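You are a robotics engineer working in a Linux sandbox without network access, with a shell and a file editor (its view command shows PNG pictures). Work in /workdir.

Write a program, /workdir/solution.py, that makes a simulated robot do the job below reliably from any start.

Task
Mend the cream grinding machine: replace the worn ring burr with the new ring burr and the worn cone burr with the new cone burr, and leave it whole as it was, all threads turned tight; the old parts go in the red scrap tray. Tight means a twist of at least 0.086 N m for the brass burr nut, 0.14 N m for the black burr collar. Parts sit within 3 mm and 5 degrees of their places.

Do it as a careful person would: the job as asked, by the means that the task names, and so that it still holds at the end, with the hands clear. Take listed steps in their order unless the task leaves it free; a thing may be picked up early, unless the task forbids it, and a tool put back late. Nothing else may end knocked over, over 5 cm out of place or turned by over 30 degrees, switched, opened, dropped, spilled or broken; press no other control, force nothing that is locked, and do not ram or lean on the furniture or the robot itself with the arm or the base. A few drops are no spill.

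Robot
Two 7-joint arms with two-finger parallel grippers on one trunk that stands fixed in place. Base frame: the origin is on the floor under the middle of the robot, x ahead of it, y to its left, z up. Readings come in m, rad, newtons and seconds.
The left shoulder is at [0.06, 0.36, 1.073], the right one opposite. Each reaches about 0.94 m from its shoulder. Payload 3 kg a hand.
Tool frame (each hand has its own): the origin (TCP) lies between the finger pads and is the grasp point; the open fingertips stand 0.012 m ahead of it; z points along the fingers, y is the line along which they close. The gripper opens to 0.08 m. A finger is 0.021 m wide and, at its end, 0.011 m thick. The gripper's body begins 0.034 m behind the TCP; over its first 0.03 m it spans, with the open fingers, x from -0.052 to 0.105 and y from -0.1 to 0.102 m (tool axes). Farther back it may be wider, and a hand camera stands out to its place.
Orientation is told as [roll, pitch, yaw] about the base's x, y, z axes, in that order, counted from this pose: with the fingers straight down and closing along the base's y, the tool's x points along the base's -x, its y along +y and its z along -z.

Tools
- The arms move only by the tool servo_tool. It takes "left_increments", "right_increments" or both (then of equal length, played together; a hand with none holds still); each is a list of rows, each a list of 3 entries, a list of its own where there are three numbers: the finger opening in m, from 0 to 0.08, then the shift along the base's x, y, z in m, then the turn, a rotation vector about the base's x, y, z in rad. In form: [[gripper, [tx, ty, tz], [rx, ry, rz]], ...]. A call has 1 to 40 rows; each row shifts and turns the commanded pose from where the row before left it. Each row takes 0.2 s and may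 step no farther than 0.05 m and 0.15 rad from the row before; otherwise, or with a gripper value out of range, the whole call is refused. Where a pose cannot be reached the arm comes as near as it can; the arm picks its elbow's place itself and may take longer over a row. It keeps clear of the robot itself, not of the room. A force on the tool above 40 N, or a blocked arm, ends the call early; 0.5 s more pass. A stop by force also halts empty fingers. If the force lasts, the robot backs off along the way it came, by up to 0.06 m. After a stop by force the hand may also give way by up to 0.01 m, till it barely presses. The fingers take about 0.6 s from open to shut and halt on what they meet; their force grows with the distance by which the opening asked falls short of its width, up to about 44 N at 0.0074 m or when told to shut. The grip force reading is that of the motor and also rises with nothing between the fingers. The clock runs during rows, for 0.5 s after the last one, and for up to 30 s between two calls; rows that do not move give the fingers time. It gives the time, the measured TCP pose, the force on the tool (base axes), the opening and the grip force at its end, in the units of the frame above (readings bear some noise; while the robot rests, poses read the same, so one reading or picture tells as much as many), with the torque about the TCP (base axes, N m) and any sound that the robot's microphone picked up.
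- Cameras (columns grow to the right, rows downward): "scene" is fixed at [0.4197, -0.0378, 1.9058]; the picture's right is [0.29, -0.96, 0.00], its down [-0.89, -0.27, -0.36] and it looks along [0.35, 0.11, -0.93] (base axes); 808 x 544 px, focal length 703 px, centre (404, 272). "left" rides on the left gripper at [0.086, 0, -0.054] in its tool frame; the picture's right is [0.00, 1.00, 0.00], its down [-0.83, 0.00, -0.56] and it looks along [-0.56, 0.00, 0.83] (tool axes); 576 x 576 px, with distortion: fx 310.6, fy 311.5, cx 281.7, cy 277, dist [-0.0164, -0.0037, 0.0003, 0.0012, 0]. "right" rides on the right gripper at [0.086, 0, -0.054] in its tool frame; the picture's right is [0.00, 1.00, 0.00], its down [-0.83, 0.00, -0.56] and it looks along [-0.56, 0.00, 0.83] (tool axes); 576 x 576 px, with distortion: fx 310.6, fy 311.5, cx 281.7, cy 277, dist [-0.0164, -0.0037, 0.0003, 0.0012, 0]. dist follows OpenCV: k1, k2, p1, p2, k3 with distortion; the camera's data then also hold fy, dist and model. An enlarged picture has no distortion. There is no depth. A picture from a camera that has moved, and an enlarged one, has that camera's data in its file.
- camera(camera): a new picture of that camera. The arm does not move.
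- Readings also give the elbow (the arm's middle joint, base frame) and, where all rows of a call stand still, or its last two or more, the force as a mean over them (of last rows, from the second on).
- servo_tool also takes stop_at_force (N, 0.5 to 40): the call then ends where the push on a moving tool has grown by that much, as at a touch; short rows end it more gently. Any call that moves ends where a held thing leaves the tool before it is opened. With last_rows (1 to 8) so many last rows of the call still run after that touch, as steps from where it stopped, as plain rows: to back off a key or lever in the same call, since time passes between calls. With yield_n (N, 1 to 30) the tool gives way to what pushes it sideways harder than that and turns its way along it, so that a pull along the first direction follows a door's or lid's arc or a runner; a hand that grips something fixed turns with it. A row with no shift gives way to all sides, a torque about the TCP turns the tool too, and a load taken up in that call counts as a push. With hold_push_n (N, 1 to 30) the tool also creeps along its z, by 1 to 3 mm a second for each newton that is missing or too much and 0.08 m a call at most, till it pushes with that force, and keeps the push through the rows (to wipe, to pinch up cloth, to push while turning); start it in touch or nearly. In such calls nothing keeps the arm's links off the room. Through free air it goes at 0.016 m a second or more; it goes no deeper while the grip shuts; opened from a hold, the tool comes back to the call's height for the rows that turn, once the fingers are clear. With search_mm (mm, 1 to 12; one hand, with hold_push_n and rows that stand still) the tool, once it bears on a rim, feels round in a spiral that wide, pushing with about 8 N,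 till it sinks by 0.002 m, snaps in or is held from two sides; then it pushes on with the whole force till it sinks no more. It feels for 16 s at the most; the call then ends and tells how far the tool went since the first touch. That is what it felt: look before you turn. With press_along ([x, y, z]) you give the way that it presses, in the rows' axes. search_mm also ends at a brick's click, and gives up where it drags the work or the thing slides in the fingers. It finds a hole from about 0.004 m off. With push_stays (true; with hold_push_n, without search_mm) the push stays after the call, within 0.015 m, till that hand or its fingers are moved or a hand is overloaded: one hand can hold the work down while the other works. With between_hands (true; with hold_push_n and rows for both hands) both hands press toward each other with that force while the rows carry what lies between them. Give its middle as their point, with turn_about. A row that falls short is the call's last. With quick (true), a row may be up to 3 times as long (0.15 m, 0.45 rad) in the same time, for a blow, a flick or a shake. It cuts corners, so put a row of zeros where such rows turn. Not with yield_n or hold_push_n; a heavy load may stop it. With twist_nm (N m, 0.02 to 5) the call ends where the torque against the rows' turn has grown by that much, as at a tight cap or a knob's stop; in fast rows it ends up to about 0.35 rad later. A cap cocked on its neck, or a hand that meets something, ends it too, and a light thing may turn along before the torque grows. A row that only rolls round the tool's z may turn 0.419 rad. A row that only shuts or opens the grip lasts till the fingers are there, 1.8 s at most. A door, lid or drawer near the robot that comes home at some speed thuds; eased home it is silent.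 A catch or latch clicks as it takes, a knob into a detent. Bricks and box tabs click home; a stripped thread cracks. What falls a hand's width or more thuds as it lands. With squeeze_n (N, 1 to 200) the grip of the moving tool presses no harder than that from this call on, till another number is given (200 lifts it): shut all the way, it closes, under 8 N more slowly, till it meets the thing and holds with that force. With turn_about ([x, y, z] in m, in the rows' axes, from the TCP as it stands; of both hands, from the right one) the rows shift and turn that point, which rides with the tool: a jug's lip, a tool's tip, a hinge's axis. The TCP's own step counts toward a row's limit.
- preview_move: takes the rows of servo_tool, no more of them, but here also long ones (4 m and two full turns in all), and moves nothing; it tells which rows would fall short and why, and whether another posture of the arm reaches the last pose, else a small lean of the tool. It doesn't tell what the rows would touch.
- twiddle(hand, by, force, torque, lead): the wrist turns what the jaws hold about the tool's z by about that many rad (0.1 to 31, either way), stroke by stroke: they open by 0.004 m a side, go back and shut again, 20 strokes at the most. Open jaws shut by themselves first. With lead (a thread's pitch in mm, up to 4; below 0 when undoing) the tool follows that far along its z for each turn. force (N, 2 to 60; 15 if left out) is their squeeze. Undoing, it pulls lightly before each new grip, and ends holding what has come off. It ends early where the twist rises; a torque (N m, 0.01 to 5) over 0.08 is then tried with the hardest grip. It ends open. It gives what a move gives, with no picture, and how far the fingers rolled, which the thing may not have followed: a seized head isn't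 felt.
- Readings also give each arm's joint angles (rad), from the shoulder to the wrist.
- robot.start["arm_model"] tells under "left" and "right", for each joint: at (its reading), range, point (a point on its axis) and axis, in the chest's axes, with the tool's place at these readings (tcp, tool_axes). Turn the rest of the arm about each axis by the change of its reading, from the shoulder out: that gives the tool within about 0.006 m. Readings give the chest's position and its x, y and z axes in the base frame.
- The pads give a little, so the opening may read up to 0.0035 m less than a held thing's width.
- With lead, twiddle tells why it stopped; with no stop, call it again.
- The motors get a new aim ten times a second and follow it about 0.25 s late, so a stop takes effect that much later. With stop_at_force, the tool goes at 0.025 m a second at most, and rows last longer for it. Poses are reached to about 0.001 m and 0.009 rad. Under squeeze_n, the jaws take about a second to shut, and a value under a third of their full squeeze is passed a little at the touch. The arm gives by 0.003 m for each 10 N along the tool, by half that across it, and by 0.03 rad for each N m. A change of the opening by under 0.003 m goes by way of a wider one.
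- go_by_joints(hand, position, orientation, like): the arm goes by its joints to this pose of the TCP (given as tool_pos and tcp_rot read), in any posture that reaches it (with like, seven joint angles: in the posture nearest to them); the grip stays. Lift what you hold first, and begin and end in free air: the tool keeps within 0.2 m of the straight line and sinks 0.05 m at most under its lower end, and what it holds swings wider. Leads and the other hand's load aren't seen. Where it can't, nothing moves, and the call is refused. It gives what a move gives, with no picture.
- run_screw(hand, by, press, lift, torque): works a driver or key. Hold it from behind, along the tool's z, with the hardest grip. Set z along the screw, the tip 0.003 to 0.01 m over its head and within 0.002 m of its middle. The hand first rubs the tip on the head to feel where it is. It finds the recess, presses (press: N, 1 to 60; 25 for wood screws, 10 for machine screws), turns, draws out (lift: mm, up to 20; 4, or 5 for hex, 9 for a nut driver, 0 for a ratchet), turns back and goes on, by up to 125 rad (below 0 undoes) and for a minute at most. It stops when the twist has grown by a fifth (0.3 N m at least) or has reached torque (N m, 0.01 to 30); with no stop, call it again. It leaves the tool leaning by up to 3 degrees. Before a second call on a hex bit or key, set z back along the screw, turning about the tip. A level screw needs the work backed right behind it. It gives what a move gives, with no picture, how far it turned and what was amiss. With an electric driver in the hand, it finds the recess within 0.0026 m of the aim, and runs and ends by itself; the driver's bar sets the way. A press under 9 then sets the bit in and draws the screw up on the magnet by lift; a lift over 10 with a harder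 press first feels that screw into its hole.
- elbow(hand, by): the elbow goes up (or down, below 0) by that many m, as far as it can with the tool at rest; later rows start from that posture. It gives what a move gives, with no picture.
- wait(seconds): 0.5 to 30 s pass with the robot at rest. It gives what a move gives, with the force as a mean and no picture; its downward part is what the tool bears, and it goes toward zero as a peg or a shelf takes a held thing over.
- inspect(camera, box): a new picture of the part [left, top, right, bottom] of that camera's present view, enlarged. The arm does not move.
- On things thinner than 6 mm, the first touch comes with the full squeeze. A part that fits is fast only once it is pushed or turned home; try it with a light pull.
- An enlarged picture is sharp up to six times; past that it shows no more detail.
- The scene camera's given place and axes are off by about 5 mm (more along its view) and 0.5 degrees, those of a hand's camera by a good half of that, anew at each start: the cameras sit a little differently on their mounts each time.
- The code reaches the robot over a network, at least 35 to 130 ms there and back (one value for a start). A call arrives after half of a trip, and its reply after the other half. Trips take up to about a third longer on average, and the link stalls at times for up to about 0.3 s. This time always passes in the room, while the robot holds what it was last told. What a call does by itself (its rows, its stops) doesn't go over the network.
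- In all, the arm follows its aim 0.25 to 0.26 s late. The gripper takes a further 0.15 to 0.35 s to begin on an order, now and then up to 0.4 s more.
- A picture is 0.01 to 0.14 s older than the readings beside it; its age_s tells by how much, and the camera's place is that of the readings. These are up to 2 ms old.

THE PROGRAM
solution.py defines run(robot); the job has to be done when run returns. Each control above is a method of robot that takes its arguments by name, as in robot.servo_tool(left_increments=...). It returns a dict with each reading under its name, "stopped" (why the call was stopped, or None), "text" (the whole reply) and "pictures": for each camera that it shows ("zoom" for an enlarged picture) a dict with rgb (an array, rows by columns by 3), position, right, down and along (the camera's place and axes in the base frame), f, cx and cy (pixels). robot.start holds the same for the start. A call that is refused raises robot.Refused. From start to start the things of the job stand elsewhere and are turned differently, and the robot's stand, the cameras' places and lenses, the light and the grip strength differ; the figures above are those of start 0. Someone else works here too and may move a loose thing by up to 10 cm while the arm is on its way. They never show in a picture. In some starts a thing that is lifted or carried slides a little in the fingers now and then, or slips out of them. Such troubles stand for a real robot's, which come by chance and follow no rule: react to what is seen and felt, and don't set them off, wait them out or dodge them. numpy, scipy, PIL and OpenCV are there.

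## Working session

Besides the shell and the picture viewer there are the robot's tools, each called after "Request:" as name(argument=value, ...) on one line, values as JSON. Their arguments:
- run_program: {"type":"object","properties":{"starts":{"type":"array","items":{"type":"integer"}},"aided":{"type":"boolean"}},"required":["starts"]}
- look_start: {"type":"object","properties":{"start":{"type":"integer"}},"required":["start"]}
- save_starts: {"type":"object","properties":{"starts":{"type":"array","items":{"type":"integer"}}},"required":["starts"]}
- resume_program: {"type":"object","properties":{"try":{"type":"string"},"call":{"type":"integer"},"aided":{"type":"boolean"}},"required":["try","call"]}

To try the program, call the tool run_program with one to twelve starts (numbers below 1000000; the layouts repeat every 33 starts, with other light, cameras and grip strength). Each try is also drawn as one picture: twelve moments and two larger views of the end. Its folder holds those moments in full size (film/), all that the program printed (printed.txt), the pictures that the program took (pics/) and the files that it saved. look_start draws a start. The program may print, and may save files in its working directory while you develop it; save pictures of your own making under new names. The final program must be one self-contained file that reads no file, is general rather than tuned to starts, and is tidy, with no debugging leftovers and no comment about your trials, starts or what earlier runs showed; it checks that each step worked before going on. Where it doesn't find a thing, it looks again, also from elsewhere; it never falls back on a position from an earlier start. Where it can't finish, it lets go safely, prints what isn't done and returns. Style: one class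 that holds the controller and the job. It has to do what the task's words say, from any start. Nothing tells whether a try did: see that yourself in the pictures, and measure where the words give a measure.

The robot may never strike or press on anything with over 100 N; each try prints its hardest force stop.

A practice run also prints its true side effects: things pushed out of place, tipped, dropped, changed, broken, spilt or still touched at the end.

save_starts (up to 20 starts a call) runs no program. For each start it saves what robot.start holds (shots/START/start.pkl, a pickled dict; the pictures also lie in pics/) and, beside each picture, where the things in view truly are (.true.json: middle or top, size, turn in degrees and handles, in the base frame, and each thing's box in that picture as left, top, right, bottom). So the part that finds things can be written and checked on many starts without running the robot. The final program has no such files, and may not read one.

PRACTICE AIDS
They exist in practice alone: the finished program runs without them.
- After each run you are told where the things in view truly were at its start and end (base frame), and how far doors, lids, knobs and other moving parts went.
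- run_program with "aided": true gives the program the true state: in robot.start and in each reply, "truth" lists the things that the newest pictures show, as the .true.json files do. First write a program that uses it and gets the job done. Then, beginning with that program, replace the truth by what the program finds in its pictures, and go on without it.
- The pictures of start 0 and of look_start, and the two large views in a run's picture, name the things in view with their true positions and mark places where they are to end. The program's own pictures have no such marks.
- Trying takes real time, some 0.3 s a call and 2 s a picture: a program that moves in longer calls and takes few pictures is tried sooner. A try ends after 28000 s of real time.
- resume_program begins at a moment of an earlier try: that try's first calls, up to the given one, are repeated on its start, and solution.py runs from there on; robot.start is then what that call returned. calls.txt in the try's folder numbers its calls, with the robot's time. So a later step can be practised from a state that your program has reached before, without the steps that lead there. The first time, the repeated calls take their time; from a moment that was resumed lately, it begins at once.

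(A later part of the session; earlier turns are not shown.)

```bash
cd /workdir && cat src/30_see.py
```

```text
    # ------------------------------------------------------------------ seeing

    def view(self, camera, reply):
        """The picture in a reply. A hand's camera is placed by the reading of that hand."""
        self.now.update(reply)
        picture = dict(reply["pictures"].get("zoom") or reply["pictures"][camera])
        if camera in HANDS:
            picture["position"] = self.lens_at(camera, self.measured(camera))["eye"]
        return dict(prepared(picture, *self.mount_error[camera]), camera=camera)

    def picture(self, camera):
        return self.view(camera, self.robot.camera(camera=camera))

    def lens_at(self, hand, pose):
        """The hand's camera as it stands in this pose."""
        place, axes = self.mount[hand]
        return dict(self.lens[hand], eye=pose[:3] + tool_axes(pose) @ place,
                    axes=axes @ tool_axes(pose).T)

    def close_up(self, camera, middle, radius):
        """An enlarged picture of a ball round a point, or of what lies nearest to it."""
        lens = self.lens_at(camera, self.measured(camera)) if camera in HANDS else self.lens[camera]
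        rows, columns = lens["rgb"].shape[:2]
        pixel = project(lens, middle)
        half = np.clip(lens["f"] * radius / abs((middle - lens["eye"]) @ lens["axes"][2]), 48, 270)
        x, y = np.clip([pixel.real, pixel.imag], half, [columns - half, rows - half])
        box = [int(edge) for edge in (x - half, y - half, x + half, y + half)]
        return self.view(camera, self.robot.inspect(camera=camera, box=box))

    def view_pose(self, hand, point, distance, pitch, yaw, aside=0.0):
        """The pose in which the camera has the point ahead of it, or this angle aside."""
        pose = np.array([0, 0, 0, 0, pitch, yaw], float)
        lens = self.lens_at(hand, pose)
        pose[:3] = point - lens["eye"] - distance * np.array([np.sin(aside), 0, np.cos(aside)]) @ lens["axes"]
        return pose

    def in_sight(self, eye, point, without=()):
        """Whether nothing stands between the eye and a point."""
        way = point + (eye - point) * np.linspace(0, 0.6, 40)[:, None]
        return clearance(way, self.obstacles(without)).min() > 0

    def look_over(self, hand, point, distance):
        """Take the hand to where it has a free view of the point. False if it can't."""
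        poses = np.array([self.view_pose(hand, point, distance, pitch, self.azimuth(hand, point) + yaw)
                          for yaw in (0, -0.9, 0.9, -1.7, 1.7, sum(YAW_RANGE[hand]) * 2)
                          for pitch in (0.3, 0.0, 0.55)])
        fit = (self.reach(hand, poses) > 0.005) & (self.room(hand, poses, 0.08) > 0.03)
        for pose in poses[fit]:
            if self.in_sight(self.lens_at(hand, pose)["eye"], raised(point, 0.03)):
                self.opening[hand] = 0.08
                return self.go(hand, pose)
        return False

    def find_machine(self):
        """Get a first idea of where the machine stands."""
        stack = stack_of(("collar", "hopper"))
        for attempt, level in enumerate((0.75, 0.75, 0.72, 0.78)):
            sightings = [(*sweep(self.picture(camera), stack, np.array([0.72, 0, level]), (0.25, 0.45)),
                          camera) for camera in self.lens]
            for _, foot, camera in sorted(sightings, key=lambda sighting: -sighting[0]):
                view = self.close_up(camera, raised(foot, 0.16), 0.09)
                foot, _, seen = locate(view, stack, foot, UP, (0.005, 0.008, 0.001))
                if seen > 0.6:
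                    self.machine = foot
                    return
            for hand, side in zip(HANDS, (1, -1)):
                pose = [0.5, side * (0.22 + 0.04 * attempt), 1.2, 0, 0, -side * 0.25 * (attempt + 1)]
                self.travel(hand, np.array(pose), settle=2)
        raise RuntimeError("the machine is nowhere to be seen")

    def calibration_poses(self, hand, point, count):
        """Poses from which a look at the point tells most about the camera's mount."""
        poses = np.array([self.view_pose(hand, point, *view) for view in itertools.product(
            (0.17, 0.25), (-0.3, 0.0, 0.4), self.azimuth(hand, point) + np.linspace(-1.8, 1.8, 7),
            (-0.3, 0.0, 0.3))])
        poses = poses[(self.reach(hand, poses) > 0.01) & (self.room(hand, poses, 0.08) > 0.025)]
        gains = []
        for pose in poses:
            lens = self.lens_at(hand, pose)
            seen = lens["axes"] @ (point - lens["eye"])
            slope = np.hstack([lens["axes"], np.eye(3), 2 * np.cross(np.eye(3), seen)])
            slope *= np.array([[1.0], [1.0], [0.15]]) / seen[2]
            gains.append(slope.T @ slope)
        known, chosen = np.eye(9) * 0.02, []
        for _ in range(count):
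            k = int(np.argmin([np.trace(np.linalg.inv(known + gain)) for gain in gains]))
            known, gains[k] = known + gains[k], 0 * gains[k]
            chosen.append(poses[k])
        return chosen

    def calibrate(self, hand):
        """Look at the hopper from many sides. Puts the camera right; gives the machine's foot."""
        stack = stack_of(("collar", "hopper"))
        foot, sightings = self.machine, []
        poses = self.calibration_poses(hand, raised(foot, 0.18), 10)
        overview = self.view_pose(hand, raised(foot, 0.17), 0.3, 0.0, self.azimuth(hand, foot))
        for pose in [overview, *sorted(poses[:6], key=lambda pose: pose[5]), *poses[6:]]:
            if pose is not overview:
                pose[:3] += foot - self.machine
            self.go(hand, self.within_reach(hand, pose))
            doubt = 0.005 if sightings else 0.01
            view = self.close_up(hand, raised(foot, 0.17), 0.06 + 2.5 * doubt)
            found, _, seen = locate(view, stack, foot, UP, (doubt, doubt, 0.0001))
            if seen > 0.6:
                foot, _, _ = locate(view, stack, found, UP, (0.003, 0.003, 0.0001))
                sightings.append((view, raised(foot, 0.17)))
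            if len(sightings) == 7:
                middle, *self.mount_error[hand] = mount_error(sightings)
                return raised(middle, -0.17)
        raise RuntimeError(f"the {hand} camera does not make out the machine")

    def look_round(self, yaws):
        """See from both sides which of these ways the machine faces. Gives the pictures."""
        views = []
        for hand, side in (("right", -1), ("left", 1)):
            pose = self.view_pose(hand, self.machine + [0.02, 0.17 * side, 0], 0.4, 0.3, 0.0)
            self.go(hand, self.within_reach(hand, pose))
            views.append(self.picture(hand))
        body = np.vstack([rectangle(0.049, 0.049, 0.111), rectangle(0.07, 0.0525, 0.012, -0.018)])
        _, yaw, seen = fit_flat(views, body, self.machine, (0, 0), yaws)
        if seen > 0.35:
            self.machine_yaw = yaw
        return views

    def survey(self):
        """Find the machine, the board, the tray and the new burrs."""
        self.find_machine()
        feet = []
        for hand in HANDS:
            feet.append(self.calibrate(hand))
            self.machine = np.mean(feet, 0)
        if not self.fitters():
            raise RuntimeError("the machine is out of reach")
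        views = self.look_round(np.radians(range(-180, 180, 4)))
        self.board, self.board_yaw, seen = fit_flat(
            views, rectangle(*BOARD_HALF, 0.0), self.machine, (0.08, 0.12),
            self.machine_yaw + np.linspace(-0.1, 0.1, 9))
        if seen < 0.5:
            raise RuntimeError("the board cannot be made out")
        for view in views:
            pixels = project(view, self.board + lattice((0.12, 0.3, 0.0), 0.01) @ turned(self.board_yaw).T)
            colours = sample(view["rgb"], pixels[in_picture(view, pixels)])[0]
            self.board_tint[view["camera"]] = np.median(tint(colours), 0)
        if not any(self.spot_tray(view) for view in views):
            self.take_stock()
        for name in ("new ring", "new cone"):
            self.search(name)

    def take_stock(self):
        """See anew where the machine, the tray and the loose parts are."""
        self.place_machine(self.fitters()[-1], thorough=True)
        if not any(self.spot_tray(self.picture(hand)) for hand in self.viewpoints(self.tray)):
            raise RuntimeError("the scrap tray is nowhere to be seen")
        for name, (foot, _) in list(self.loose.items()):
            self.search(name, foot)

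    def spot_tray(self, view):
        """Look for the red tray in a picture. True if it is there."""
        red = (tint(view["rgb"]) - self.board_tint[view["camera"]])[..., 1] > 0.45
        _, _, sizes, middles = cv2.connectedComponentsWithStats(red.astype(np.uint8))
        for k in 1 + np.argsort(-sizes[1:, cv2.CC_STAT_AREA])[:2]:
            guess = raised(on_level(view, complex(*middles[k]), self.machine[2] + 0.015), -0.015)
            rim = rectangle(*np.array(TRAY_HALF) - 0.0015, TRAY_HEIGHT)
            middle, yaw, seen = fit_flat([view], rim, guess, (0.03, 0.03), np.radians(range(-90, 90, 4)))
            if seen > 0.45:
                self.tray, self.tray_yaw = middle, yaw
                return True
        return False

    def likeness(self, view, name):
        """For each pixel, how like the part's its colour is."""
        mean, spread = TINTS[name.split()[0]]
        apart = (tint(view["rgb"]) - self.board_tint[view["camera"]] - mean) / spread
        return np.exp(-0.5 * np.sum(apart ** 2, -1)).astype(np.float32)

    def has_colour(self, view, name, foot, axis):
        """Whether the picture has the part's colour where it would show the part."""
        mask = covered(view, surface(name, foot, axis))
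        return mask.any() and self.likeness(view, name)[mask].mean() > 0.08

    def look_at(self, hand, name, foot, axis, doubt):
        """Look closely for a loose part near this place. True if it is there."""
        shape, kind = shape_of(name), kind_of(name)
        piece, middle = [(kind, 0.0)], foot + axis * shape["height"] / 2
        view = self.close_up(hand, middle, np.hypot(shape["radius"], shape["height"] / 2) + 3 * doubt)
        found = locate(view, piece, foot, axis, (doubt, 0.002, 0.05))
        expected = np.linalg.norm(found[0] - foot) < 0.003 and name in self.loose
        if found[2] < 0.8 and self.has_colour(view, name, foot, axis):
            other = locate_any_way_up(view, kind, middle, doubt)
            if other[2] > max(found[2] + 0.08, 0.65) and self.has_colour(view, name, *other[:2]):
                found = other
        if found[2] < (0.45 if expected else 0.65) or not self.has_colour(view, name, *found[:2]):
            return False
        if is_reversed(view, kind, *found[:2], axis):
            found = locate(view, piece, found[0] + found[1] * shape["height"], -found[1],
                           (0.002, 0.002, 0.09))
        foot, axis, seen = found
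        level = resting(name, np.r_[foot[:2], self.ground(foot)], axis)
        if abs(axis[2]) > 0.96 and abs(foot[2] - level[0][2]) < 0.005:
            settled = locate(view, piece, *level, (0.002, 0.0005, 0.001))
            if abs(axis[2]) > 0.995 or settled[2] > seen - 0.05:
                foot, axis = settled[0], level[1]
        self.loose[name] = (foot, axis)
        return True

    def spot_part(self, hand, name):
        """Look for a loose part anywhere in the hand's view. True if it is there."""
        shape = shape_of(name)
        view = self.picture(hand)
        halves = np.array(BOARD_HALF) + (0.12, 0.2)
        spots = self.board + lattice((*halves, 0.0), 0.002) @ turned(self.board_yaw).T
        spots[:, 2] = self.ground(spots)
        pixels = project(view, raised(spots, shape["height"] / 2)).reshape(2 * int(halves[0] / 0.002) + 1, -1)
        others = self.obstacles(without=(name,)) + self.surroundings()
        ranked = []
        for k, score in blobs(sample(self.likeness(view, name), pixels), shape["radius"] / 0.002)[:25]:
            middle = raised(spots[k], shape["height"] / 2)
            if clearance(middle, others) > 0.004 and self.in_sight(view["eye"], middle, (name,)) \
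                    and all(np.linalg.norm(middle - place) > 0.04 for place in self.dead_ends):
                marks = placed_outline(view, [(kind_of(name), 0.0)], spots[k], UP)
                shifts = lattice((0.009, 0.009, 0.0), 0.0015)
                fit = match(view, marks, shifts, 1.2)
                ranked.append((score + fit.max(), spots[k] + 0.5 * shifts[np.argmax(fit)]))
        ranked.sort(key=lambda pair: -pair[0])
        return any(self.look_at(hand, name, foot, UP, 0.006) for _, foot in ranked[:3])

    def viewpoints(self, near=None):
        """Take a hand to one good view after another, and give that hand each time."""
        looks = [] if near is None else [(near, 0.3)]
        looks += [(self.board + turned(self.board_yaw) @ (x, y, 0), distance) for x, y, distance in (
            (0, 0.17, 0.38), (0, -0.17, 0.38), (0.1, 0, 0.3), (-0.14, 0, 0.3), (0.08, 0.1, 0.26),
            (-0.05, 0.1, 0.26), (0, -0.1, 0.26), (0, 0.36, 0.32), (0, -0.36, 0.32))]
        for point, distance in looks:
            for hand in sorted(HANDS, key=lambda h: np.linalg.norm(self.shoulder[h] - point)):
                if self.look_over(hand, point, distance):
                    yield hand
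                    break

    def search(self, name, near=None):
        """Look everywhere for a part, first where it was last."""
        last = self.loose.pop(name, None)
        for hand in self.viewpoints(near):
            if (last and self.look_at(hand, name, *last, 0.004)) or self.spot_part(hand, name):
                return
            last = None
        raise RuntimeError(f"the {name} is nowhere to be seen within reach")

    def look_at_machine(self, hand, name, doubt=0.0015, aside=0.0):
        """A close picture of the machine's top, from over a part that is or may be on it."""
        shape = shape_of(name)
        top = shape["seat"] + shape["height"]
        pose = np.r_[raised(self.machine, max(top, 0.15) + 0.035 + 4 * doubt), 0, 0,
                     self.azimuth(hand, self.machine) + aside]
        self.set_fingers(hand, 0.08)
        self.go(hand, self.within_reach(hand, pose))
        half = (max(top, 0.165) - 0.112) / 2
        return self.close_up(hand, raised(self.machine, 0.112 + half), half + 0.02 + 3 * doubt)

    def place_machine(self, hand, thorough=False):
        """Measure the machine's place anew, and which way it faces if it has moved."""
        pieces = stack_of(self.fitted[3:]) or BARE_MACHINE + stack_of(self.fitted)
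        before = self.machine
        for doubt, aside in ((0.0015, 0.0), (0.005, 0.8), (0.035, -0.8), (0.0015, 0.4)):
            view = self.look_at_machine(hand, (self.fitted or ["cone"])[-1], doubt, aside)
            foot, _, seen = locate(view, pieces, self.machine, UP, (doubt, 0.0003, 0.0001))
            if seen > 0.6:
                self.machine = np.r_[foot[:2], self.machine[2]]
                if doubt < 0.01:
                    break
        else:
            print("the machine is hard to make out")
        if thorough or np.linalg.norm(self.machine - before) > 0.002:
            self.look_round(self.machine_yaw + np.radians(range(-48, 49, 4)))

    def find_on_machine(self, hand, name, secured=False):
        """Look whether a part is on the machine. If it is home and was secured, it is fitted."""
        shape, piece = shape_of(name), [(kind_of(name), 0.0)]
        view = self.look_at_machine(hand, name)
        home = raised(self.machine, shape["seat"])
        sightings = []
        for lift in np.arange(0, shape["clear"] - shape["seat"], 0.008):
            below = [(kind, seat - shape["seat"] - lift)
                     for kind, seat in BARE_MACHINE + stack_of(self.fitted)]
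            found = locate(view, piece, raised(home, lift), UP,
                           (0.002, 0.003, 0.09) if lift else (0.001, 0.002, 0.04), below)
            if found[0][2] > home[2] - 0.003 \
                    and (found[2] > 0.8 or self.has_colour(view, name, *found[:2])):
                sightings.append(found)
                if found[2] > 0.8:
                    break
        foot, axis, seen = max(sightings, key=lambda found: found[2], default=(home, UP, 0.0))
        self.perched.pop(name, None)
        if seen < 0.58:
            return self.look_at(hand, name, raised(self.machine, 0.115), UP, 0.018)
        if secured and np.linalg.norm(foot - home) < 0.002 and lean_of(axis) < 0.06:
            self.fitted.append(name)
        else:
            self.perched[name] = foot
        return True

    def look_in_hand(self, hand):
        """Measure how the held part sits in the fingers. Gives its foot and its axis."""
        shape, piece = shape_of(self.held[hand]), [(kind_of(self.held[hand]), 0.0)]
        pose = self.measured(hand)
        axes = tool_axes(pose)
        foot, axis = pose[:3] + axes @ self.in_hand[hand][0], axes @ self.in_hand[hand][1]
        middle = foot + axis * shape["height"] / 2
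        size = np.hypot(shape["radius"], shape["height"] / 2)
        view = self.close_up(hand, raised(middle, -0.1 * shape["height"]), 1.2 * size + 0.008)
        found = locate(view, piece, foot, axis, (0.002, 0.003, 0.05))
        for slid in np.array([0.0, 0.15, 0.3, 0.45]) * shape["height"]:
            if found[2] < 0.78:
                other = locate(view, piece, raised(foot, -slid), axis, (0.003, 0.003, 0.13))
                found = max(found, other, key=lambda each: each[2])
        if found[2] > 0.55:
            foot, axis, _ = found
            self.in_hand[hand] = ((foot - pose[:3]) @ axes, axis @ axes)
        return foot, axis
```

```bash
cd /workdir && cat src/40_job.py src/90_dev.py
```

```text
    # ------------------------------------------------------------------ threads

    def roll(self, hand, angle, pitch, rate=0.35, **options):
        """Turn about the shaft (anticlockwise above 0) and follow the thread."""
        goal = self.aim[hand] + [0, 0, pitch * angle / (2 * np.pi), 0, 0, angle]
        return self.travel(hand, goal, turn=rate, **options)

    def regrip(self, hand, name, yaw, squeeze=30):
        """Let go of a threaded part, turn the hand back and grip again."""
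        self.release(hand)
        self.roll(hand, yaw - self.aim[hand][5], 0.0, rate=0.41)
        self.trim(hand, np.r_[self.machine[:2], self.measured(hand)[2], 0, 0, yaw], 0.0007)
        return self.grip(hand, name, squeeze)

    def comes_free(self, hand, pull=5.0):
        """Pull lightly. True if the part follows; otherwise the hand is back where it was."""
        before = self.aim[hand]
        if not self.feel(hand, 0.006, force=pull, speed=0.008) and self.force(hand)[2] > -4.0:
            return True
        self.travel(hand, before, speed=0.02)
        return False

    def unscrew(self, hand, name, tight):
        """Undo the gripped part. True once it is off its thread and still held."""
        shape = shape_of(name)
        low, high = self.turns_of(hand, self.machine, 2)
        if not tight and self.comes_free(hand, 9.0):
            return True
        self.roll(hand, 0.7 if tight else 0.3, shape["pitch"], rate=0.1, settle=0)
        for _ in range(2 * shape["turns"] + 3):
            jammed = self.roll(hand, high - self.aim[hand][5], shape["pitch"], twist_nm=0.3)
            if not self.holds(hand, name):
                return False
            if self.comes_free(hand, 9.0 if jammed else 5.0):
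                return True
            if not self.regrip(hand, name, low):
                return False
        return False

    def screw_down(self, hand, name):
        """Run the gripped part, which rests on its thread, down and tighten it."""
        shape = shape_of(name)
        low, high = self.turns_of(hand, self.machine, 2)
        self.travel(hand, raised(self.aim[hand], -0.001), speed=0.005)
        for stroke in range(2 * shape["turns"] + 3):
            stop = self.roll(hand, low - self.aim[hand][5], shape["pitch"], rate=0.3,
                             twist_nm=0.6 * shape["twists"][-1])
            if stroke == 0 and self.comes_free(hand):
                return False
            if not self.regrip(hand, name, high, 200 if stop else 30):
                return False
            if stop and self.tighten(hand, name):
                return True
        return False

    def tighten(self, hand, name):
        """Turn on slowly, as far as the pads allow. True if fresh grips meet the least twist at once."""
        shape = shape_of(name)
        start = self.aim[hand][5]
        wanted, least = shape["twists"]
        for twist, angle in ((wanted, 0.8), (least, 0.25)) * 2:
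            stop = self.roll(hand, -angle, shape["pitch"], rate=0.03, twist_nm=twist)
            self.regrip(hand, name, start, 200)
            if twist == least and "torque" not in (stop or ""):
                return False
        print(f"the {name} holds against a twist of {least} N m or more")
        return True

    # ------------------------------------------------------------------ handling the parts

    def take(self, hand, name, foot, axis):
        """Note that the hand has a part; the pads have centred it."""
        pose = self.measured(hand)
        foot, axis = np.array([foot - pose[:3], axis]) @ tool_axes(pose) * (1, 0, 1)
        self.held[hand], self.in_hand[hand] = name, (foot, axis / np.linalg.norm(axis))
        self.loose.pop(name, None)
        self.perched.pop(name, None)
        if name == "hopper":
            self.hopper_yaw -= pose[5]

    def feel_down(self, hand, name, pose):
        """From over a part, feel down to this pose. True if nothing was in the way."""
        shape = shape_of(name)
        free = self.home_in(hand, np.r_[pose[:2], self.aim[hand][2], pose[3:]], 0.001)
        for height in (shape["height"] - shape["grip"] + FINGER_TIP + 0.006, 0.0):
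            free = free and not self.feel(hand, pose[2] + height - self.measured(hand)[2], 4.0, 0.025) \
                and self.trim(hand, raised(pose, height), 0.0008)
        if not free:
            self.failed_poses[hand].append(pose)
            self.blocked.append(raised(self.aim[hand][:3], -FINGER_TIP))
        return free

    def back_up(self, hand):
        self.travel(hand, self.within_reach(hand, raised(self.aim[hand], 0.06)), 0.06, settle=2)

    def close_on(self, hand, name, pose, squeeze=30):
        """From over a part, feel down to this pose and grip. True if the fingers have it."""
        opening = min(shape_of(name)["width"] + 0.02, 0.08)
        self.opening[hand] = opening
        if self.feel_down(hand, name, pose):
            if self.grip(hand, name, squeeze):
                return True
            self.set_fingers(hand, opening)
        self.back_up(hand)
        return False

    def lift_off(self, hand, name):
        """Take the topmost part off the machine, so that it hangs in the hand above it."""
        shape = shape_of(name)
        threaded = "pitch" in shape
        tight = name in self.fitted
        if tight:
            self.place_machine(hand)
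            self.fitted.remove(name)
            self.perched[name] = raised(self.machine, shape["seat"])
        yaw = self.turns_of(hand, self.machine, 2)[0] if threaded else self.azimuth(hand, self.machine)
        pose = np.r_[raised(self.perched[name], shape["grip"]), 0, 0, yaw]
        self.set_fingers(hand, shape["width"] + 0.02)
        if not self.go(hand, self.within_reach(hand, raised(pose, 0.05))) \
                or not self.close_on(hand, name, pose, 200 if threaded else 30):
            return
        top = self.machine[2] + shape["clear"] + shape["grip"] + 0.012
        if (threaded and not self.unscrew(hand, name, tight)) \
                or self.feel(hand, top - self.aim[hand][2], force=12.0, speed=0.025):
            self.set_fingers(hand, shape["width"] + 0.02)
            self.feel(hand, top - self.aim[hand][2], force=12.0, speed=0.025)
            return
        self.take(hand, name, raised(self.measured(hand)[:3], -shape["grip"]), UP)

    def approach(self, hand, name, plan, opening):
        """Go over a loose part and look at it again. Gives the planned pose, or None."""
        self.set_fingers(hand, max(opening, 0.05))
        for _ in range(3):
            option = plan(hand, name)
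            foot, axis = self.loose[name]
            if option is None or not self.go(hand, raised(option[1], 0.06)) \
                    or not self.look_at(hand, name, foot, axis, 0.004):
                return None
            moved, tilted = np.array(self.loose[name]) - (foot, axis)
            pose = option[1] + np.r_[moved, 0, 0, 0]
            if np.linalg.norm(moved) < 0.005 and np.linalg.norm(tilted) < 0.1 \
                    and min(self.room(hand, pose, opening, name)[0], self.reach(hand, pose)) > 0:
                return pose
        return None

    def pick(self, hand, name):
        """Pick a loose part up, unless it is no longer where it was."""
        pose = self.approach(hand, name, self.pick_pose, shape_of(name)["width"] + 0.02)
        if pose is not None and self.close_on(hand, name, pose):
            self.take(hand, name, *self.loose[name])
            self.travel(hand, raised(self.aim[hand], 0.03), speed=0.06)

    def drag(self, hand, name):
        """Take a hollow part that no hand gets round by its wall, and out into the open."""
        pose = self.approach(hand, name, self.wall_pose, WALL_OPENING)
        shift = None if pose is None else self.drag_way(hand, name, pose)
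        if shift is None:
            return
        self.set_fingers(hand, WALL_OPENING)
        if self.feel_down(hand, name, pose):
            self.set_fingers(hand, 0.0, squeeze_n=10)
            goal = self.aim[hand] + np.r_[shift, 0, 0, 0]
            self.travel(hand, [raised(self.aim[hand], 0.003), raised(goal, 0.003), goal], 0.025,
                        stop_at_force=8.0)
            self.set_fingers(hand, WALL_OPENING + 0.004)
            shift = (self.measured(hand) - pose)[:3] * (1, 1, 0)
            self.loose[name] = (self.loose[name][0] + shift, UP)
        self.back_up(hand)

    def set_down(self, hand, name, pose):
        """Lower the held part in this pose till it stands, and let go. True if it came to that."""
        spot = self.load_points(hand, pose[None])[0].mean(0)
        spot[2] = self.ground(spot)

        def height():
            return self.lowest(hand, self.measured(hand)[None])[0] - spot[2]

        if not self.go(hand, raised(pose, 0.04)):
            return False
        self.look_in_hand(hand)
        shift = spot - self.load_points(hand, self.measured(hand)[None])[0].mean(0)
        self.travel(hand, self.within_reach(hand, self.aim[hand] + np.r_[shift[:2], 0, 0, 0, 0]), 0.06)
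        self.feel(hand, -height() - 0.012, speed=0.015)
        if self.holds(hand, name) and height() > 0.005:
            self.look_in_hand(hand)
        if not self.holds(hand, name):
            return False
        if height() > 0.008:
            print(f"something is in the way of the {name}")
            self.blocked.append(raised(self.aim[hand][:3], -FINGER_TIP))
            self.back_up(hand)
            return False
        self.loose[name] = resting(name, spot, tool_axes(self.aim[hand]) @ self.in_hand[hand][1])
        self.release(hand)
        self.back_up(hand)
        return True

    def fit(self, hand, name):
        """Put the held part on the machine. It stays in the hand if it will not go on."""
        shape = shape_of(name)
        threaded = "pitch" in shape
        pose = np.r_[raised(self.machine, shape["clear"] + shape["grip"]), 0, 0,
                     self.azimuth(hand, self.machine)]
        if abs(askew(self.in_hand[hand][1])) > 0.1 \
                or not self.go(hand, self.within_reach(hand, raised(pose, headroom(name)))) \
                or lean_of(self.look_in_hand(hand)[1]) > 0.07:
            return
        yaws = self.turns_of(hand, self.machine, 100)
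        if threaded:
            pose[5] = yaws[-1]
        elif name == "hopper":
            pose[5] = yaws[np.argmax(np.cos(yaws + self.hopper_yaw))]
        self.roll(hand, pose[5] - self.aim[hand][5], 0.0, rate=0.25)
        pose[:3] = raised(self.machine, shape["clear"]) - tool_axes(pose) @ self.in_hand[hand][0]
        self.home_in(hand, raised(pose, 0.002), 0.0004)
        home = pose[2] - shape["clear"] + shape["seat"] + shape.get("pitch", 0) * shape.get("turns", 0)
        for attempt in range(4):
            self.feel(hand, home - 0.008 - self.aim[hand][2], force=5.0)
            if self.holds(hand, name) and self.measured(hand)[2] > home + 0.002:
                home = self.measured(hand)[2] - self.look_in_hand(hand)[0][2] \
                    + self.machine[2] + shape["seat"] + shape.get("pitch", 0) * shape.get("turns", 0)
            short = self.measured(hand)[2] - home
            if not self.holds(hand, name) or short < 0.002 or attempt == 3:
                break
            self.feel_round(hand, 3)
        if self.holds(hand, name) and short > 0.003:
            self.feel(hand, pose[2] + 0.015 - self.aim[hand][2], force=15.0, speed=0.025)
            if self.holds(hand, name) and self.measured(hand)[2] > pose[2]:
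                return
        secured = not threaded or (self.holds(hand, name) and self.screw_down(hand, name))
        self.release(hand)
        self.back_up(hand)
        self.find_on_machine(hand, name, secured)

    def where(self, name):
        if name in self.fitted:
            return "machine"
        if name in self.perched:
            return "shaft"
        if name not in self.loose:
            return None
        if self.loose[name][0][2] > self.machine[2] + 0.09:
            return "housing"
        return "tray" if self.in_tray(name) else "board"

    def find(self, hand, name):
        """After an attempt to move a part, see where it is now."""
        if self.where(name) in ("board", "tray") \
                and self.look_at(hand, name, *self.loose[name], 0.004):
            return
        near = self.loose.pop(name)[0] if name in self.loose else self.measured(hand)[:3]
        if np.hypot(*(near - self.machine)[:2]) > 0.07 or not self.find_on_machine(hand, name):
            self.search(name, np.r_[near[:2], self.ground(near)])

    def fetch(self, name, goal, takers):
        """Try to get a part into a hand, if possible that of a taker. Gives the hand."""
        if self.where(name) in ("machine", "shaft"):
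            hand = self.fitters()[-1]
            self.lift_off(hand, name)
            return hand
        for plan, act in ((self.pick_pose, self.pick), (self.wall_pose, self.drag)):
            options = {hand: plan(hand, name) for hand in HANDS}
            merits = {hand: option[0] + 0.01 * (hand in takers)
                      - 0.02 * abs(option[1][1] - self.shoulder[hand][1])
                      for hand, option in options.items() if option}
            if merits:
                hand = max(merits, key=merits.get)
                if goal == "machine" and hand in takers:
                    self.place_machine(hand)
                act(hand, name)
                return hand
        other = self.in_the_way(name)
        if other:
            self.move(other, "board")
        else:
            print(f"neither hand can get at the {name} where it seems to be")
            self.dead_ends.append(self.loose.pop(name)[0])
        return takers[0]

    def put_down(self, hand, takers, scrap=False):
        """Set the held part into the tray if it is scrap and can be, or else on the board."""
        name = self.held[hand]
        for _ in range(4):
            if not self.holds(hand, name):
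                print(f"the {name} slipped out of the {hand} hand")
                self.release(hand)
                return
            pose = self.tray_pose(hand, name) if scrap else None
            pose = self.free_spot(hand, name, takers) if pose is None else pose
            if pose is not None and self.set_down(hand, name, pose):
                return
        raise RuntimeError(f"there is no room to set the {name} down")

    def move(self, name, goal):
        """Take a part once towards the "board", the "tray" or the "machine", and see where it is."""
        takers = ["right"] if goal == "tray" else self.fitters()
        hand = self.fetch(name, goal, takers)
        if self.held[hand] and goal == "machine" and hand in takers:
            self.fit(hand, name)
            if self.where(name):
                return
        if self.held[hand]:
            self.put_down(hand, takers, goal == "tray" and hand in takers)
        surprised, self.blocked = bool(self.blocked), []
        self.find(hand, name)
        if surprised:
            self.take_stock()

    def bring(self, name, goal):
        """Get a part to its goal, whatever happens on the way."""
        for _ in range(12):
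            if self.where(name) != goal:
                self.move(name, goal)
        if self.where(name) != goal:
            raise RuntimeError(f"the {name} did not get to the {goal}")

    def undone(self):
        goals = {"worn ring": "tray", "worn cone": "tray", **dict.fromkeys(NEW_BUILD, "machine")}
        return {name: goal for name, goal in goals.items() if self.where(name) != goal}

    def mend(self):
        self.survey()
        for name in reversed(OLD_BUILD):
            self.bring(name, "tray" if name.startswith("worn") else "board")
        for name in NEW_BUILD:
            self.bring(name, "machine")
        self.take_stock()
        for name, goal in self.undone().items():
            self.bring(name, goal)

    def withdraw(self, hand):
        """Let go safely of what the hand may hold, and take it clear of the work."""
        try:
            if self.held[hand]:
                self.put_down(hand, [hand])
        except RuntimeError:
            self.feel(hand, self.machine[2] - self.aim[hand][2], speed=0.02)
        if self.opening[hand] == 0:
            self.release(hand)
            self.back_up(hand)
        if not self.go(hand, self.rest[hand]):
            self.back_up(hand)
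            self.go(hand, self.rest[hand])

    def run(self):
        try:
            self.mend()
        except (RuntimeError, self.robot.Refused) as trouble:
            print("stopped:", trouble)
        if self.machine is not None:
            for hand in sorted(HANDS, key=lambda hand: self.held[hand] is None):
                self.withdraw(hand)
        missing = [f"the {name} to the {goal}" for name, goal in self.undone().items()]
        print("not done: " + ", ".join(missing) if missing else "the machine is mended")


import base64, pickle, json, sys, traceback, builtins, time


class Spy:
    """Development only: logs every call."""
    def __init__(self, robot):
        self.r, self.start, self.Refused, self.job, self.n, self.pics = robot, robot.start, robot.Refused, None, 0, 0
        self.log = open("log.txt", "w")
        self.cpu = time.process_time()

    def say(self, *a):
        self.log.write(" ".join(str(x) for x in a) + "\n")
        self.log.flush()

    def __getattr__(self, method):
        def call(**k):
            spent = time.process_time() - self.cpu
            r = getattr(self.r, method)(**k)
            self.cpu = time.process_time()
            self.n += 1
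            job = self.job
            frames = [f for f in traceback.extract_stack()[:-1] if f.name not in ("run", "<module>", "servo", "travel", "<genexpr>", "<listcomp>", "wrapped")]
            names = [f.name for f in frames]
            where = ">".join(names[names.index("bring") + 1:] if "bring" in names else names[-3:])
            cpu = f" cpu{spent:.1f}" if spent > 1.5 else ""
            if r.get("pictures"):
                job.now.update(r)
                for cam, p in r["pictures"].items():
                    h = k.get("camera")
                    meta = {a: (b.tolist() if hasattr(b, "tolist") else b) for a, b in p.items() if a != "rgb"}
                    rec = dict(k=self.pics, call=self.n, tag=where, hand=h, kind=cam, meta=meta, truth=r.get("truth"),
                               pose=job.measured(h).tolist() if h != "scene" else None, width=job.now.get(str(h) + "_width"),
                               build=list(job.fitted), held=dict(job.held), mount=np.array(job.mount_error[h]).tolist(),
                               machine=None if job.machine is None else job.machine.tolist(), tint=job.board_tint[h].tolist() if h in job.board_tint else None)
                    state = {a: b for a, b in job.__dict__.items() if a not in ("robot", "now", "lens") and not callable(b)}
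                    state["lens"] = {c: dict(v, rgb=v["rgb"].shape, edges={}) for c, v in job.lens.items()}
                    rec["state"] = base64.b64encode(pickle.dumps(state)).decode()
                    with open("index.jsonl", "a") as f:
                        f.write(json.dumps(rec) + "\n")
                    self.pics += 1
                    self.truth = r.get("truth") or []
                    self.say(f"  #{self.n} PIC {self.pics - 1} {h} {cam} {where}{cpu}")
            elif method == "servo_tool":
                h = "left" if "left_increments" in k else "right"
                rows = k[h + "_increments"]
                goal = job.aim[h][:3] + np.sum([x[1] for x in rows], 0)
                opts = {a: b for a, b in k.items() if "increments" not in a}
                extra = [l for l in r["text"].split("\n") if not l.startswith(("time", "left_", "right_", "chest", "left joints", "right joints", "stops so far"))]
                err = np.round((np.array(r[h + "_tool_pos"]) - goal) * 1000, 1).tolist()
                self.say(f"  #{self.n} {r['time']} {where} {h[0]} n{len(rows)} p{r[h + '_tool_pos']} e{err} r{r[h + '_tcp_rot']} F{r.get(h + '_mean force') or r[h + '_ft_force']} T{r[h + '_torque'][2]} E{np.round(r[h + '_elbow'], 2).tolist()} w{r[h + '_width']} g{r[h + '_grasp_force']} {opts or ''} {' | '.join(e[:260] for e in extra)}{cpu}")
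            else:
                h = k["hand"]
                self.say(f"  #{self.n} {r['time']} {method} {k} p{r[h + '_tool_pos']} aim{job.aim[h][:3]} E{job.now[h + '_elbow']} -> {r[h + '_elbow']}", [l for l in r["text"].split("\n") if not l.startswith(("time", "left_", "right_", "chest", "left joints", "right joints", "stops so far"))])
            return r
        return call


STATE = None


def run(robot):
    global print, locate, fit_flat
    spy = Spy(robot)
    if STATE is None:
        job = BurrChange(spy)
    else:
        job = object.__new__(BurrChange)
        job.__dict__.update(pickle.loads(base64.b64decode(STATE)), robot=spy, now=dict(robot.start))
        for v in job.lens.values():
            v["rgb"] = np.zeros(v["rgb"], np.uint8)
    spy.job = job
    np.set_printoptions(precision=4, suppress=True, linewidth=200)

    def print(*a):
        builtins.print(*a)
        spy.say("SAY", *a)
    plain = locate

    def locate(view, pieces, foot, axis, spread, hiding=()):
        found = plain(view, pieces, foot, axis, spread, hiding)
        if sys._getframe(1).f_code.co_name != "<listcomp>" and not (sys._getframe(1).f_code.co_name == "locate_any_way_up" and spread[1] == 0.003):
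            true = [(t["name"], t["centre"], t["foot_top_z"][0], t["tilt"]) for t in getattr(spy, "truth", []) if "foot_top_z" in t and pieces[-1][0] in t["name"] and "lid" not in t["name"] and np.hypot(*(t["centre"][:2] - found[0][:2])) < 0.05]
            spy.say("      locate", [p[0] for p in pieces], spread, "foot", found[0], "moved", np.round((found[0] - foot) * 1000, 1), "lean", round(np.degrees(lean_of(found[1])), 1), "seen", round(found[2], 2), true or "")
        return found

    flat = fit_flat

    def fit_flat(*a):
        found = flat(*a)
        spy.say("      fit_flat", found[0], np.round(found[1:], 3))
        return found

    def trace(name):
        inner = getattr(job, name)

        def wrapped(*a, **k):
            if name in ("bring", "fit", "pick", "drag", "lift_off", "search", "set_down"):
                spy.say("BEGIN", name, *a)
            out = inner(*a, **k)
            if name not in ("bring", "fit", "pick", "drag", "lift_off", "set_down"):
                spy.say("    ->", name, [x for x in a if isinstance(x, str)], out, *([job.machine, job.machine_yaw, job.board, job.board_yaw, job.tray, job.tray_yaw, job.loose, job.mount_error] if name == "survey" else [round(job.machine_yaw, 3)] if name == "place_machine" else []))
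            return out
        setattr(job, name, wrapped)
    for name in "bring fit pick drag lift_off search set_down look_at spot_part spot_tray has_colour find_on_machine survey calibrate place_machine".split():
        trace(name)
    try:
        job.run()
    except Exception:
        print(traceback.format_exc())
```

```bash
cd /workdir && grep -n "self.rest" old/src_1705/*.py; cat elb.py; cat ed.py; ls runs | tail -30; python3 elb.py 022 | head -14; python3 elb.py 023 | head -14
```

```text
old/src_1705/05_pictures.py:303:        self.rest = {h: np.r_[self.shoulder[h] + [0.36, 0.05 * side, 0.03], 0, 0, 0]
old/src_1705/20_plan.py:318:        if np.linalg.norm(self.aim[other][:3] - self.rest[other][:3]) > 0.02 \
old/src_1705/20_plan.py:319:                and goal is not self.rest[hand]:
old/src_1705/20_plan.py:320:            self.go(other, self.rest[other])
old/src_1705/40_job.py:335:        if not self.go(hand, self.rest[hand]):
old/src_1705/40_job.py:337:            self.go(hand, self.rest[hand])
import glob,re,sys,numpy as np
for f in sorted(glob.glob(f'runs/{sys.argv[1]}*/log.txt')):
    t=open(f).read()
    m=re.search(r'-> survey \[\] None \[ *(\S+) +(\S+)',t)
    rows=re.findall(r'#(\d+) \S+ (\S+) r n\d+ p\[(.*?)\] .*? r\[(.*?)\] .*? E\[(.*?)\]',t)
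    if not rows or not m: continue
    E=np.array([[float(x) for x in r[4].split(',')] for r in rows]); y=E[:,1]+(E[:,0]<float(sys.argv[2]) if len(sys.argv)>2 else 0); k=y.argmin()
    print(f[5:-8], 'my',m.group(2)[:5],E[k],'rel %.2f'%(E[k,1]-float(m.group(2))),rows[k][0],rows[k][1][-28:],rows[k][2],'|',rows[k][3], 'LEANT' if 'leant' in t else '')
def sub(p, a, b, n=1):
    s=open(p).read(); assert s.count(a)>=1,(p,a); assert n==0 or s.count(a)==n,(p,a,s.count(a)); open(p,'w').write(s.replace(a,b))
def swap(p, start, end, new):
    s=open(p).read(); a=s.index(start); b=s.index(end,a+1) if end else len(s); open(p,'w').write(s[:a]+new+s[b:])
H,P,M,L,E,J,D=['src/'+f for f in('00_head.py','05_pictures.py','10_motion.py','20_plan.py','30_see.py','40_job.py','90_dev.py')]
021_start168
021_start171
021_start172
021_start173
021_start174
021_start176
021_start178
021_start179
021_start180
021_start186
021_start219
022_start11
022_start13
022_start14
022_start3
022_start7
022_start8
022_start9
023_start180
023_start219
023_start231
023_start232
023_start233
023_start237
023_start240
023_start243
023_start246
023_start250
023_start258
023_start263
022_start11 my -0.08 [-0.05 -0.37  1.38] rel -0.28 200 approach>go>go 0.4189, -0.4105, 1.1029 | 0.002, 0.0, -0.019 
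022_start13 my -0.04 [ 0.3  -0.51  1.24] rel -0.47 198 look_over>go>go 0.6599, -0.3411, 0.8445 | 0.0, -0.187, -3.04 LEANT
022_start14 my 0.009 [-0.05 -0.38  1.38] rel -0.39 37 look_round>go>go 0.42, -0.4099, 1.1027 | 0.002, 0.003, 0.0 
022_start3 my -0.04 [ 0.3  -0.38  1.29] rel -0.34 101 put_down>set_down>go 0.6755, -0.3401, 0.8159 | -0.002, 0.0, 0.557 
022_start7 my 0.009 [-0.03 -0.45  1.38] rel -0.46 150 viewpoints>look_over>go 0.4356, -0.397, 1.0883 | 0.0, 0.047, -0.012 LEANT
022_start8 my 0.009 [-0.05 -0.37  1.38] rel -0.38 37 look_round>go>go 0.4213, -0.4101, 1.1017 | 0.001, -0.002, -0.007 
022_start9 my -0.04 [ 0.01 -0.49  1.37] rel -0.45 195 look_over>go>go 0.4498, -0.3879, 1.0701 | -0.014, 0.094, 0.045 LEANT
023_start180 my 0.010 [ 0.02 -0.45  1.39] rel -0.46 239 achine>look_at_machine>go>go 0.4592, -0.2587, 1.0599 | 0.005, -0.075, 0.137 LEANT
023_start219 my 0.009 [ 0.03 -0.45  1.39] rel -0.46 342 achine>look_at_machine>go>go 0.4758, -0.2976, 1.0752 | 0.004, -0.005, 0.091 LEANT
023_start231 my 0.059 [-0.04 -0.37  1.38] rel -0.43 5 calibrate>go>go 0.43, -0.3611, 1.1021 | 0.0, 0.0, 0.0 
023_start232 my 0.01 [-0.03 -0.44  1.38] rel -0.45 430 look_round>go>go 0.4361, -0.3556, 1.101 | 0.0, 0.003, 0.011 LEANT
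023_start233 my 0.059 [-0.04 -0.39  1.38] rel -0.45 38 look_round>go>go 0.4299, -0.3592, 1.1045 | 0.002, 0.002, 0.002 
023_start237 my -0.03 [-0.04 -0.41  1.38] rel -0.37 524 _run_code>withdraw>go 0.4288, -0.3607, 1.1029 | -0.004, 0.0, 0.004 
023_start240 my -0.04 [-0.04 -0.46  1.37] rel -0.42 331 ve>fetch>pick>approach>go>go 0.4296, -0.3601, 1.102 | -0.002, 0.002, -0.003 
023_start243 my 0.059 [ 0.04 -0.4   1.39] rel -0.46 38 look_round>go>go 0.485, -0.3039, 1.0919 | 0.005, 0.061, 0.003 LEANT
023_start246 my 0.009 [ 0.04 -0.45  1.38] rel -0.46 241 achine>look_at_machine>go>go 0.4674, -0.2377, 1.051 | 0.005, -0.092, 0.167 LEANT
023_start250 my 0.059 [-0.04 -0.38  1.38] rel -0.44 5 calibrate>go>go 0.4297, -0.3583, 1.1033 | 0.0, 0.0, -0.002 
023_start258 my 0.009 [ 0.   -0.44  1.39] rel -0.45 469 look_round>go>go 0.4562, -0.3363, 1.095 | -0.007, 0.03, 0.012 LEANT
023_start263 my -0.04 [-0.03 -0.49  1.36] rel -0.45 206 ve>fetch>pick>approach>go>go 0.4302, -0.3599, 1.1031 | 0.0, -0.002, -0.017 
```

```bash
cd /workdir && for p in 015 016 017 018 019 020 021 022 023; do echo $p $(ls -d runs/${p}_* 2>/dev/null | wc -l) $(grep -l leant runs/${p}_*/log.txt 2>/dev/null | wc -l); done; grep -m2 -h leant runs/023_start180/log.txt | cut -c1-600; ls runs/023_start180; cat runs/023_start180/printed.txt | tail -20
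```

```text
015 12 1
016 1 0
017 12 0
018 1 0
019 4 4
020 1 0
021 12 0
022 7 3
023 12 6
  #239 472.5 move>fetch>place_machine>look_at_machine>go>go r n19 p[0.4592, -0.2587, 1.0599] e[29.3, 101.3, -43.4] r[0.005, -0.075, 0.137] F[-0.1, 0.0, 0.5] T0.02 E[0.02, -0.45, 1.39] w0.0316 g0.1  the right forearm leant on something, up to 25 N | stopped in row 16 (right hand): the arm was blocked; the commanded pose is now the measured one
  #358 684.8 move>fetch>place_machine>look_at_machine>go>go r n14 p[0.4342, -0.352, 1.0985] e[4.3, 8.0, -4.8] r[0.004, -0.008, 0.014] F[-6.49, -7.54, 1.9] T0.01 E[-0.03, -0.45, 1.37] w0.0798 g0.0  the right forearm leant on something, up to 35 N | stopped in row 14 (right hand): the arm was blocked; the commanded pose is now the measured one
calls.txt
film
film.png
index.jsonl
log.txt
pics
printed.txt
solution.py
the nut holds against a twist of 0.11 N m or more
the collar holds against a twist of 0.17 N m or more
the machine is mended
```

View /workdir/start0/pics/000_scene.png

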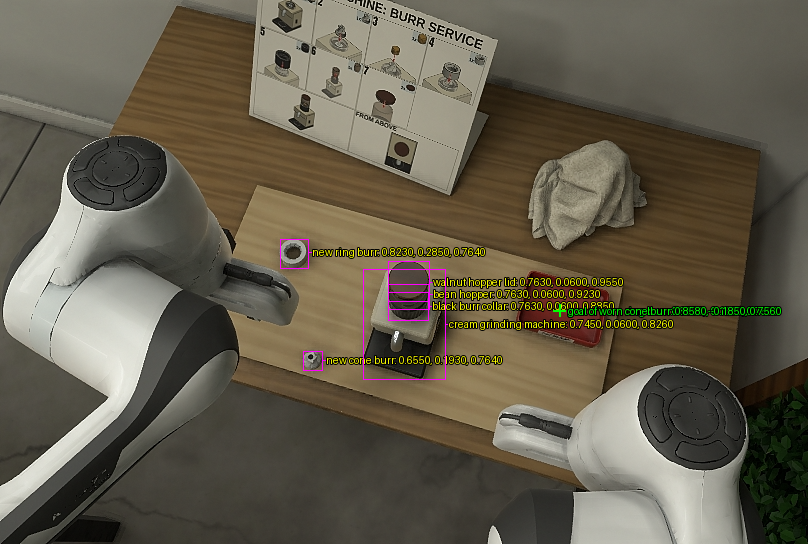

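```bash
cd /workdir && for p in 015 017 019 021 022 023; do f=$(ls runs/${p}_*/solution.py 2>/dev/null | head -1); echo $p $f; [ -n "$f" ] && grep -A1 "self.rest = " $f; done; python3 elb.py 021 | cut -c1-150; python3 elb.py 017 | cut -c1-150
```

```text
015 runs/015_start100/solution.py
        self.rest = {h: np.r_[self.shoulder[h] + [0.42, 0.04 * side, 0.03], 0, 0, 0]
                     for h, side in zip(HANDS, (1, -1))}
017 runs/017_start101/solution.py
        self.rest = {h: np.r_[self.shoulder[h] + [0.36, 0.05 * side, 0.03], 0, 0, 0]
                     for h, side in zip(HANDS, (1, -1))}
019 runs/019_start120/solution.py
        self.rest = {h: np.r_[self.shoulder[h] + [0.36, 0.05 * side, 0.03], 0, 0, 0]
                     for h, side in zip(HANDS, (1, -1))}
021 runs/021_start164/solution.py
        self.rest = {h: np.r_[self.shoulder[h] + [0.36, 0.05 * side, 0.03], 0, 0, 0]
                     for h, side in zip(HANDS, (1, -1))}
022 runs/022_start11/solution.py
        self.rest = {h: np.r_[self.shoulder[h] + [0.36, 0.05 * side, 0.03], 0, 0, 0]
                     for h, side in zip(HANDS, (1, -1))}
023 runs/023_start180/solution.py
        self.rest = {h: np.r_[self.shoulder[h] + (0.37, 0, 0.03), 0, 0, 0] for h in HANDS}
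        self.lens = {camera: prepared(picture) for camera, picture in self.now["pictures"].items()}
021_start164 my -0.04 [ 0.37 -0.38  1.18] rel -0.34 126 put_down>set_down>go 0.8588, -0.319, 0.9524 | -0.002, -0.15, 1.066 
021_start168 my -0.04 [-0.06 -0.4   1.37] rel -0.36 209 fetch>pick>approach>go>go 0.4191, -0.4105, 1.1034 | -0.003, -0.003, -0.005 
021_start171 my -0.04 [ 0.37 -0.4   1.17] rel -0.36 501 viewpoints>look_over>go 0.8529, -0.3534, 0.9644 | 0.003, 0.548, -1.639 
021_start172 my 0.009 [ 0.34 -0.4   1.24] rel -0.41 506 viewpoints>look_over>go 0.8083, -0.3042, 0.9651 | 0.0, 0.553, -1.582 
021_start173 my 0.009 [ 0.3  -0.39  1.29] rel -0.40 465 viewpoints>look_over>go 0.7958, -0.2143, 0.9648 | 0.0, 0.555, -2.988 
021_start174 my -0.04 [ 0.37 -0.4   1.17] rel -0.36 471 viewpoints>look_over>go 0.8528, -0.3509, 0.964 | 0.0, 0.546, -1.648 
021_start176 my -0.08 [ 0.36 -0.41  1.19] rel -0.32 206 put_down>set_down>go 0.8072, -0.3721, 0.8209 | 0.001, -0.003, 1.48 
021_start178 my -0.04 [-0.05 -0.38  1.38] rel -0.34 487 _run_code>withdraw>go 0.4197, -0.4108, 1.1036 | 0.002, -0.002, 0.009 
021_start179 my 0.009 [-0.06 -0.37  1.38] rel -0.38 39 look_over>go>go 0.4194, -0.4093, 1.1034 | -0.002, -0.002, 0.002 
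021_start180 my 0.010 [-0.05 -0.37  1.38] rel -0.38 39 look_over>go>go 0.4199, -0.4104, 1.1029 | -0.002, 0.0, 0.002 
021_start186 my 0.009 [-0.05 -0.38  1.38] rel -0.39 5 calibrate>go>go 0.4186, -0.4095, 1.1012 | 0.0, 0.0, 0.0 
021_start219 my 0.009 [-0.05 -0.42  1.37] rel -0.43 303 h>viewpoints>look_over>go>go 0.4197, -0.4088, 1.1026 | 0.002, 0.002, 0.001 
017_start101 my 0.059 [ 0.32 -0.39  1.26] rel -0.45 495 viewpoints>look_over>go 0.8303, -0.2201, 0.9627 | 0.009, 0.548, -3.007 
017_start111 my 0.059 [-0.06 -0.36  1.38] rel -0.42 5 calibrate>go>go 0.4189, -0.4096, 1.1037 | 0.0, 0.0, 0.0 
017_start114 my 0.010 [-0.05 -0.37  1.38] rel -0.38 5 calibrate>go>go 0.4182, -0.41, 1.1034 | 0.0, 0.0, 0.0 
017_start117 my 0.009 [ 0.32 -0.42  1.26] rel -0.43 430 viewpoints>look_over>go 0.8254, -0.2367, 0.9608 | -0.008, 0.555, -3.03 
017_start120 my 0.009 [ 0.26 -0.38  1.33] rel -0.39 252 fetch>pick>approach>go 0.5977, -0.3028, 0.8271 | -0.002, 0.003, 0.147 
017_start131 my -0.04 [ 0.38 -0.39  1.13] rel -0.35 135 put_down>set_down>go 0.8587, -0.3208, 0.8204 | 0.002, -0.152, 1.058 
017_start133 my 0.009 [-0.06 -0.4   1.37] rel -0.41 222 achine>look_at_machine>go>go 0.419, -0.4093, 1.1039 | 0.0, 0.0, -0.003 
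017_start138 my -0.03 [-0.06 -0.41  1.37] rel -0.37 341 _run_code>withdraw>go 0.4186, -0.4064, 1.1015 | 0.009, 0.003, -0.016 
017_start142 my -0.04 [-0.06 -0.4   1.38] rel -0.36 206 achine>look_at_machine>go>go 0.4194, -0.4098, 1.1025 | 0.004, 0.002, -0.014 
017_start153 my 0.009 [ 0.29 -0.4   1.31] rel -0.41 253 pick>close_on>feel_down>feel 0.5995, -0.3028, 0.7851 | 0.0, 0.004, 0.154 
017_start159 my 0.009 [-0.05 -0.37  1.38] rel -0.38 39 look_over>go>go 0.4191, -0.4096, 1.1014 | -0.002, -0.003, -0.002 
017_start162 my -0.04 [ 0.31 -0.41  1.28] rel -0.37 510 viewpoints>look_over>go 0.8289, -0.3232, 0.965 | 0.0, 0.546, -3.137 
```

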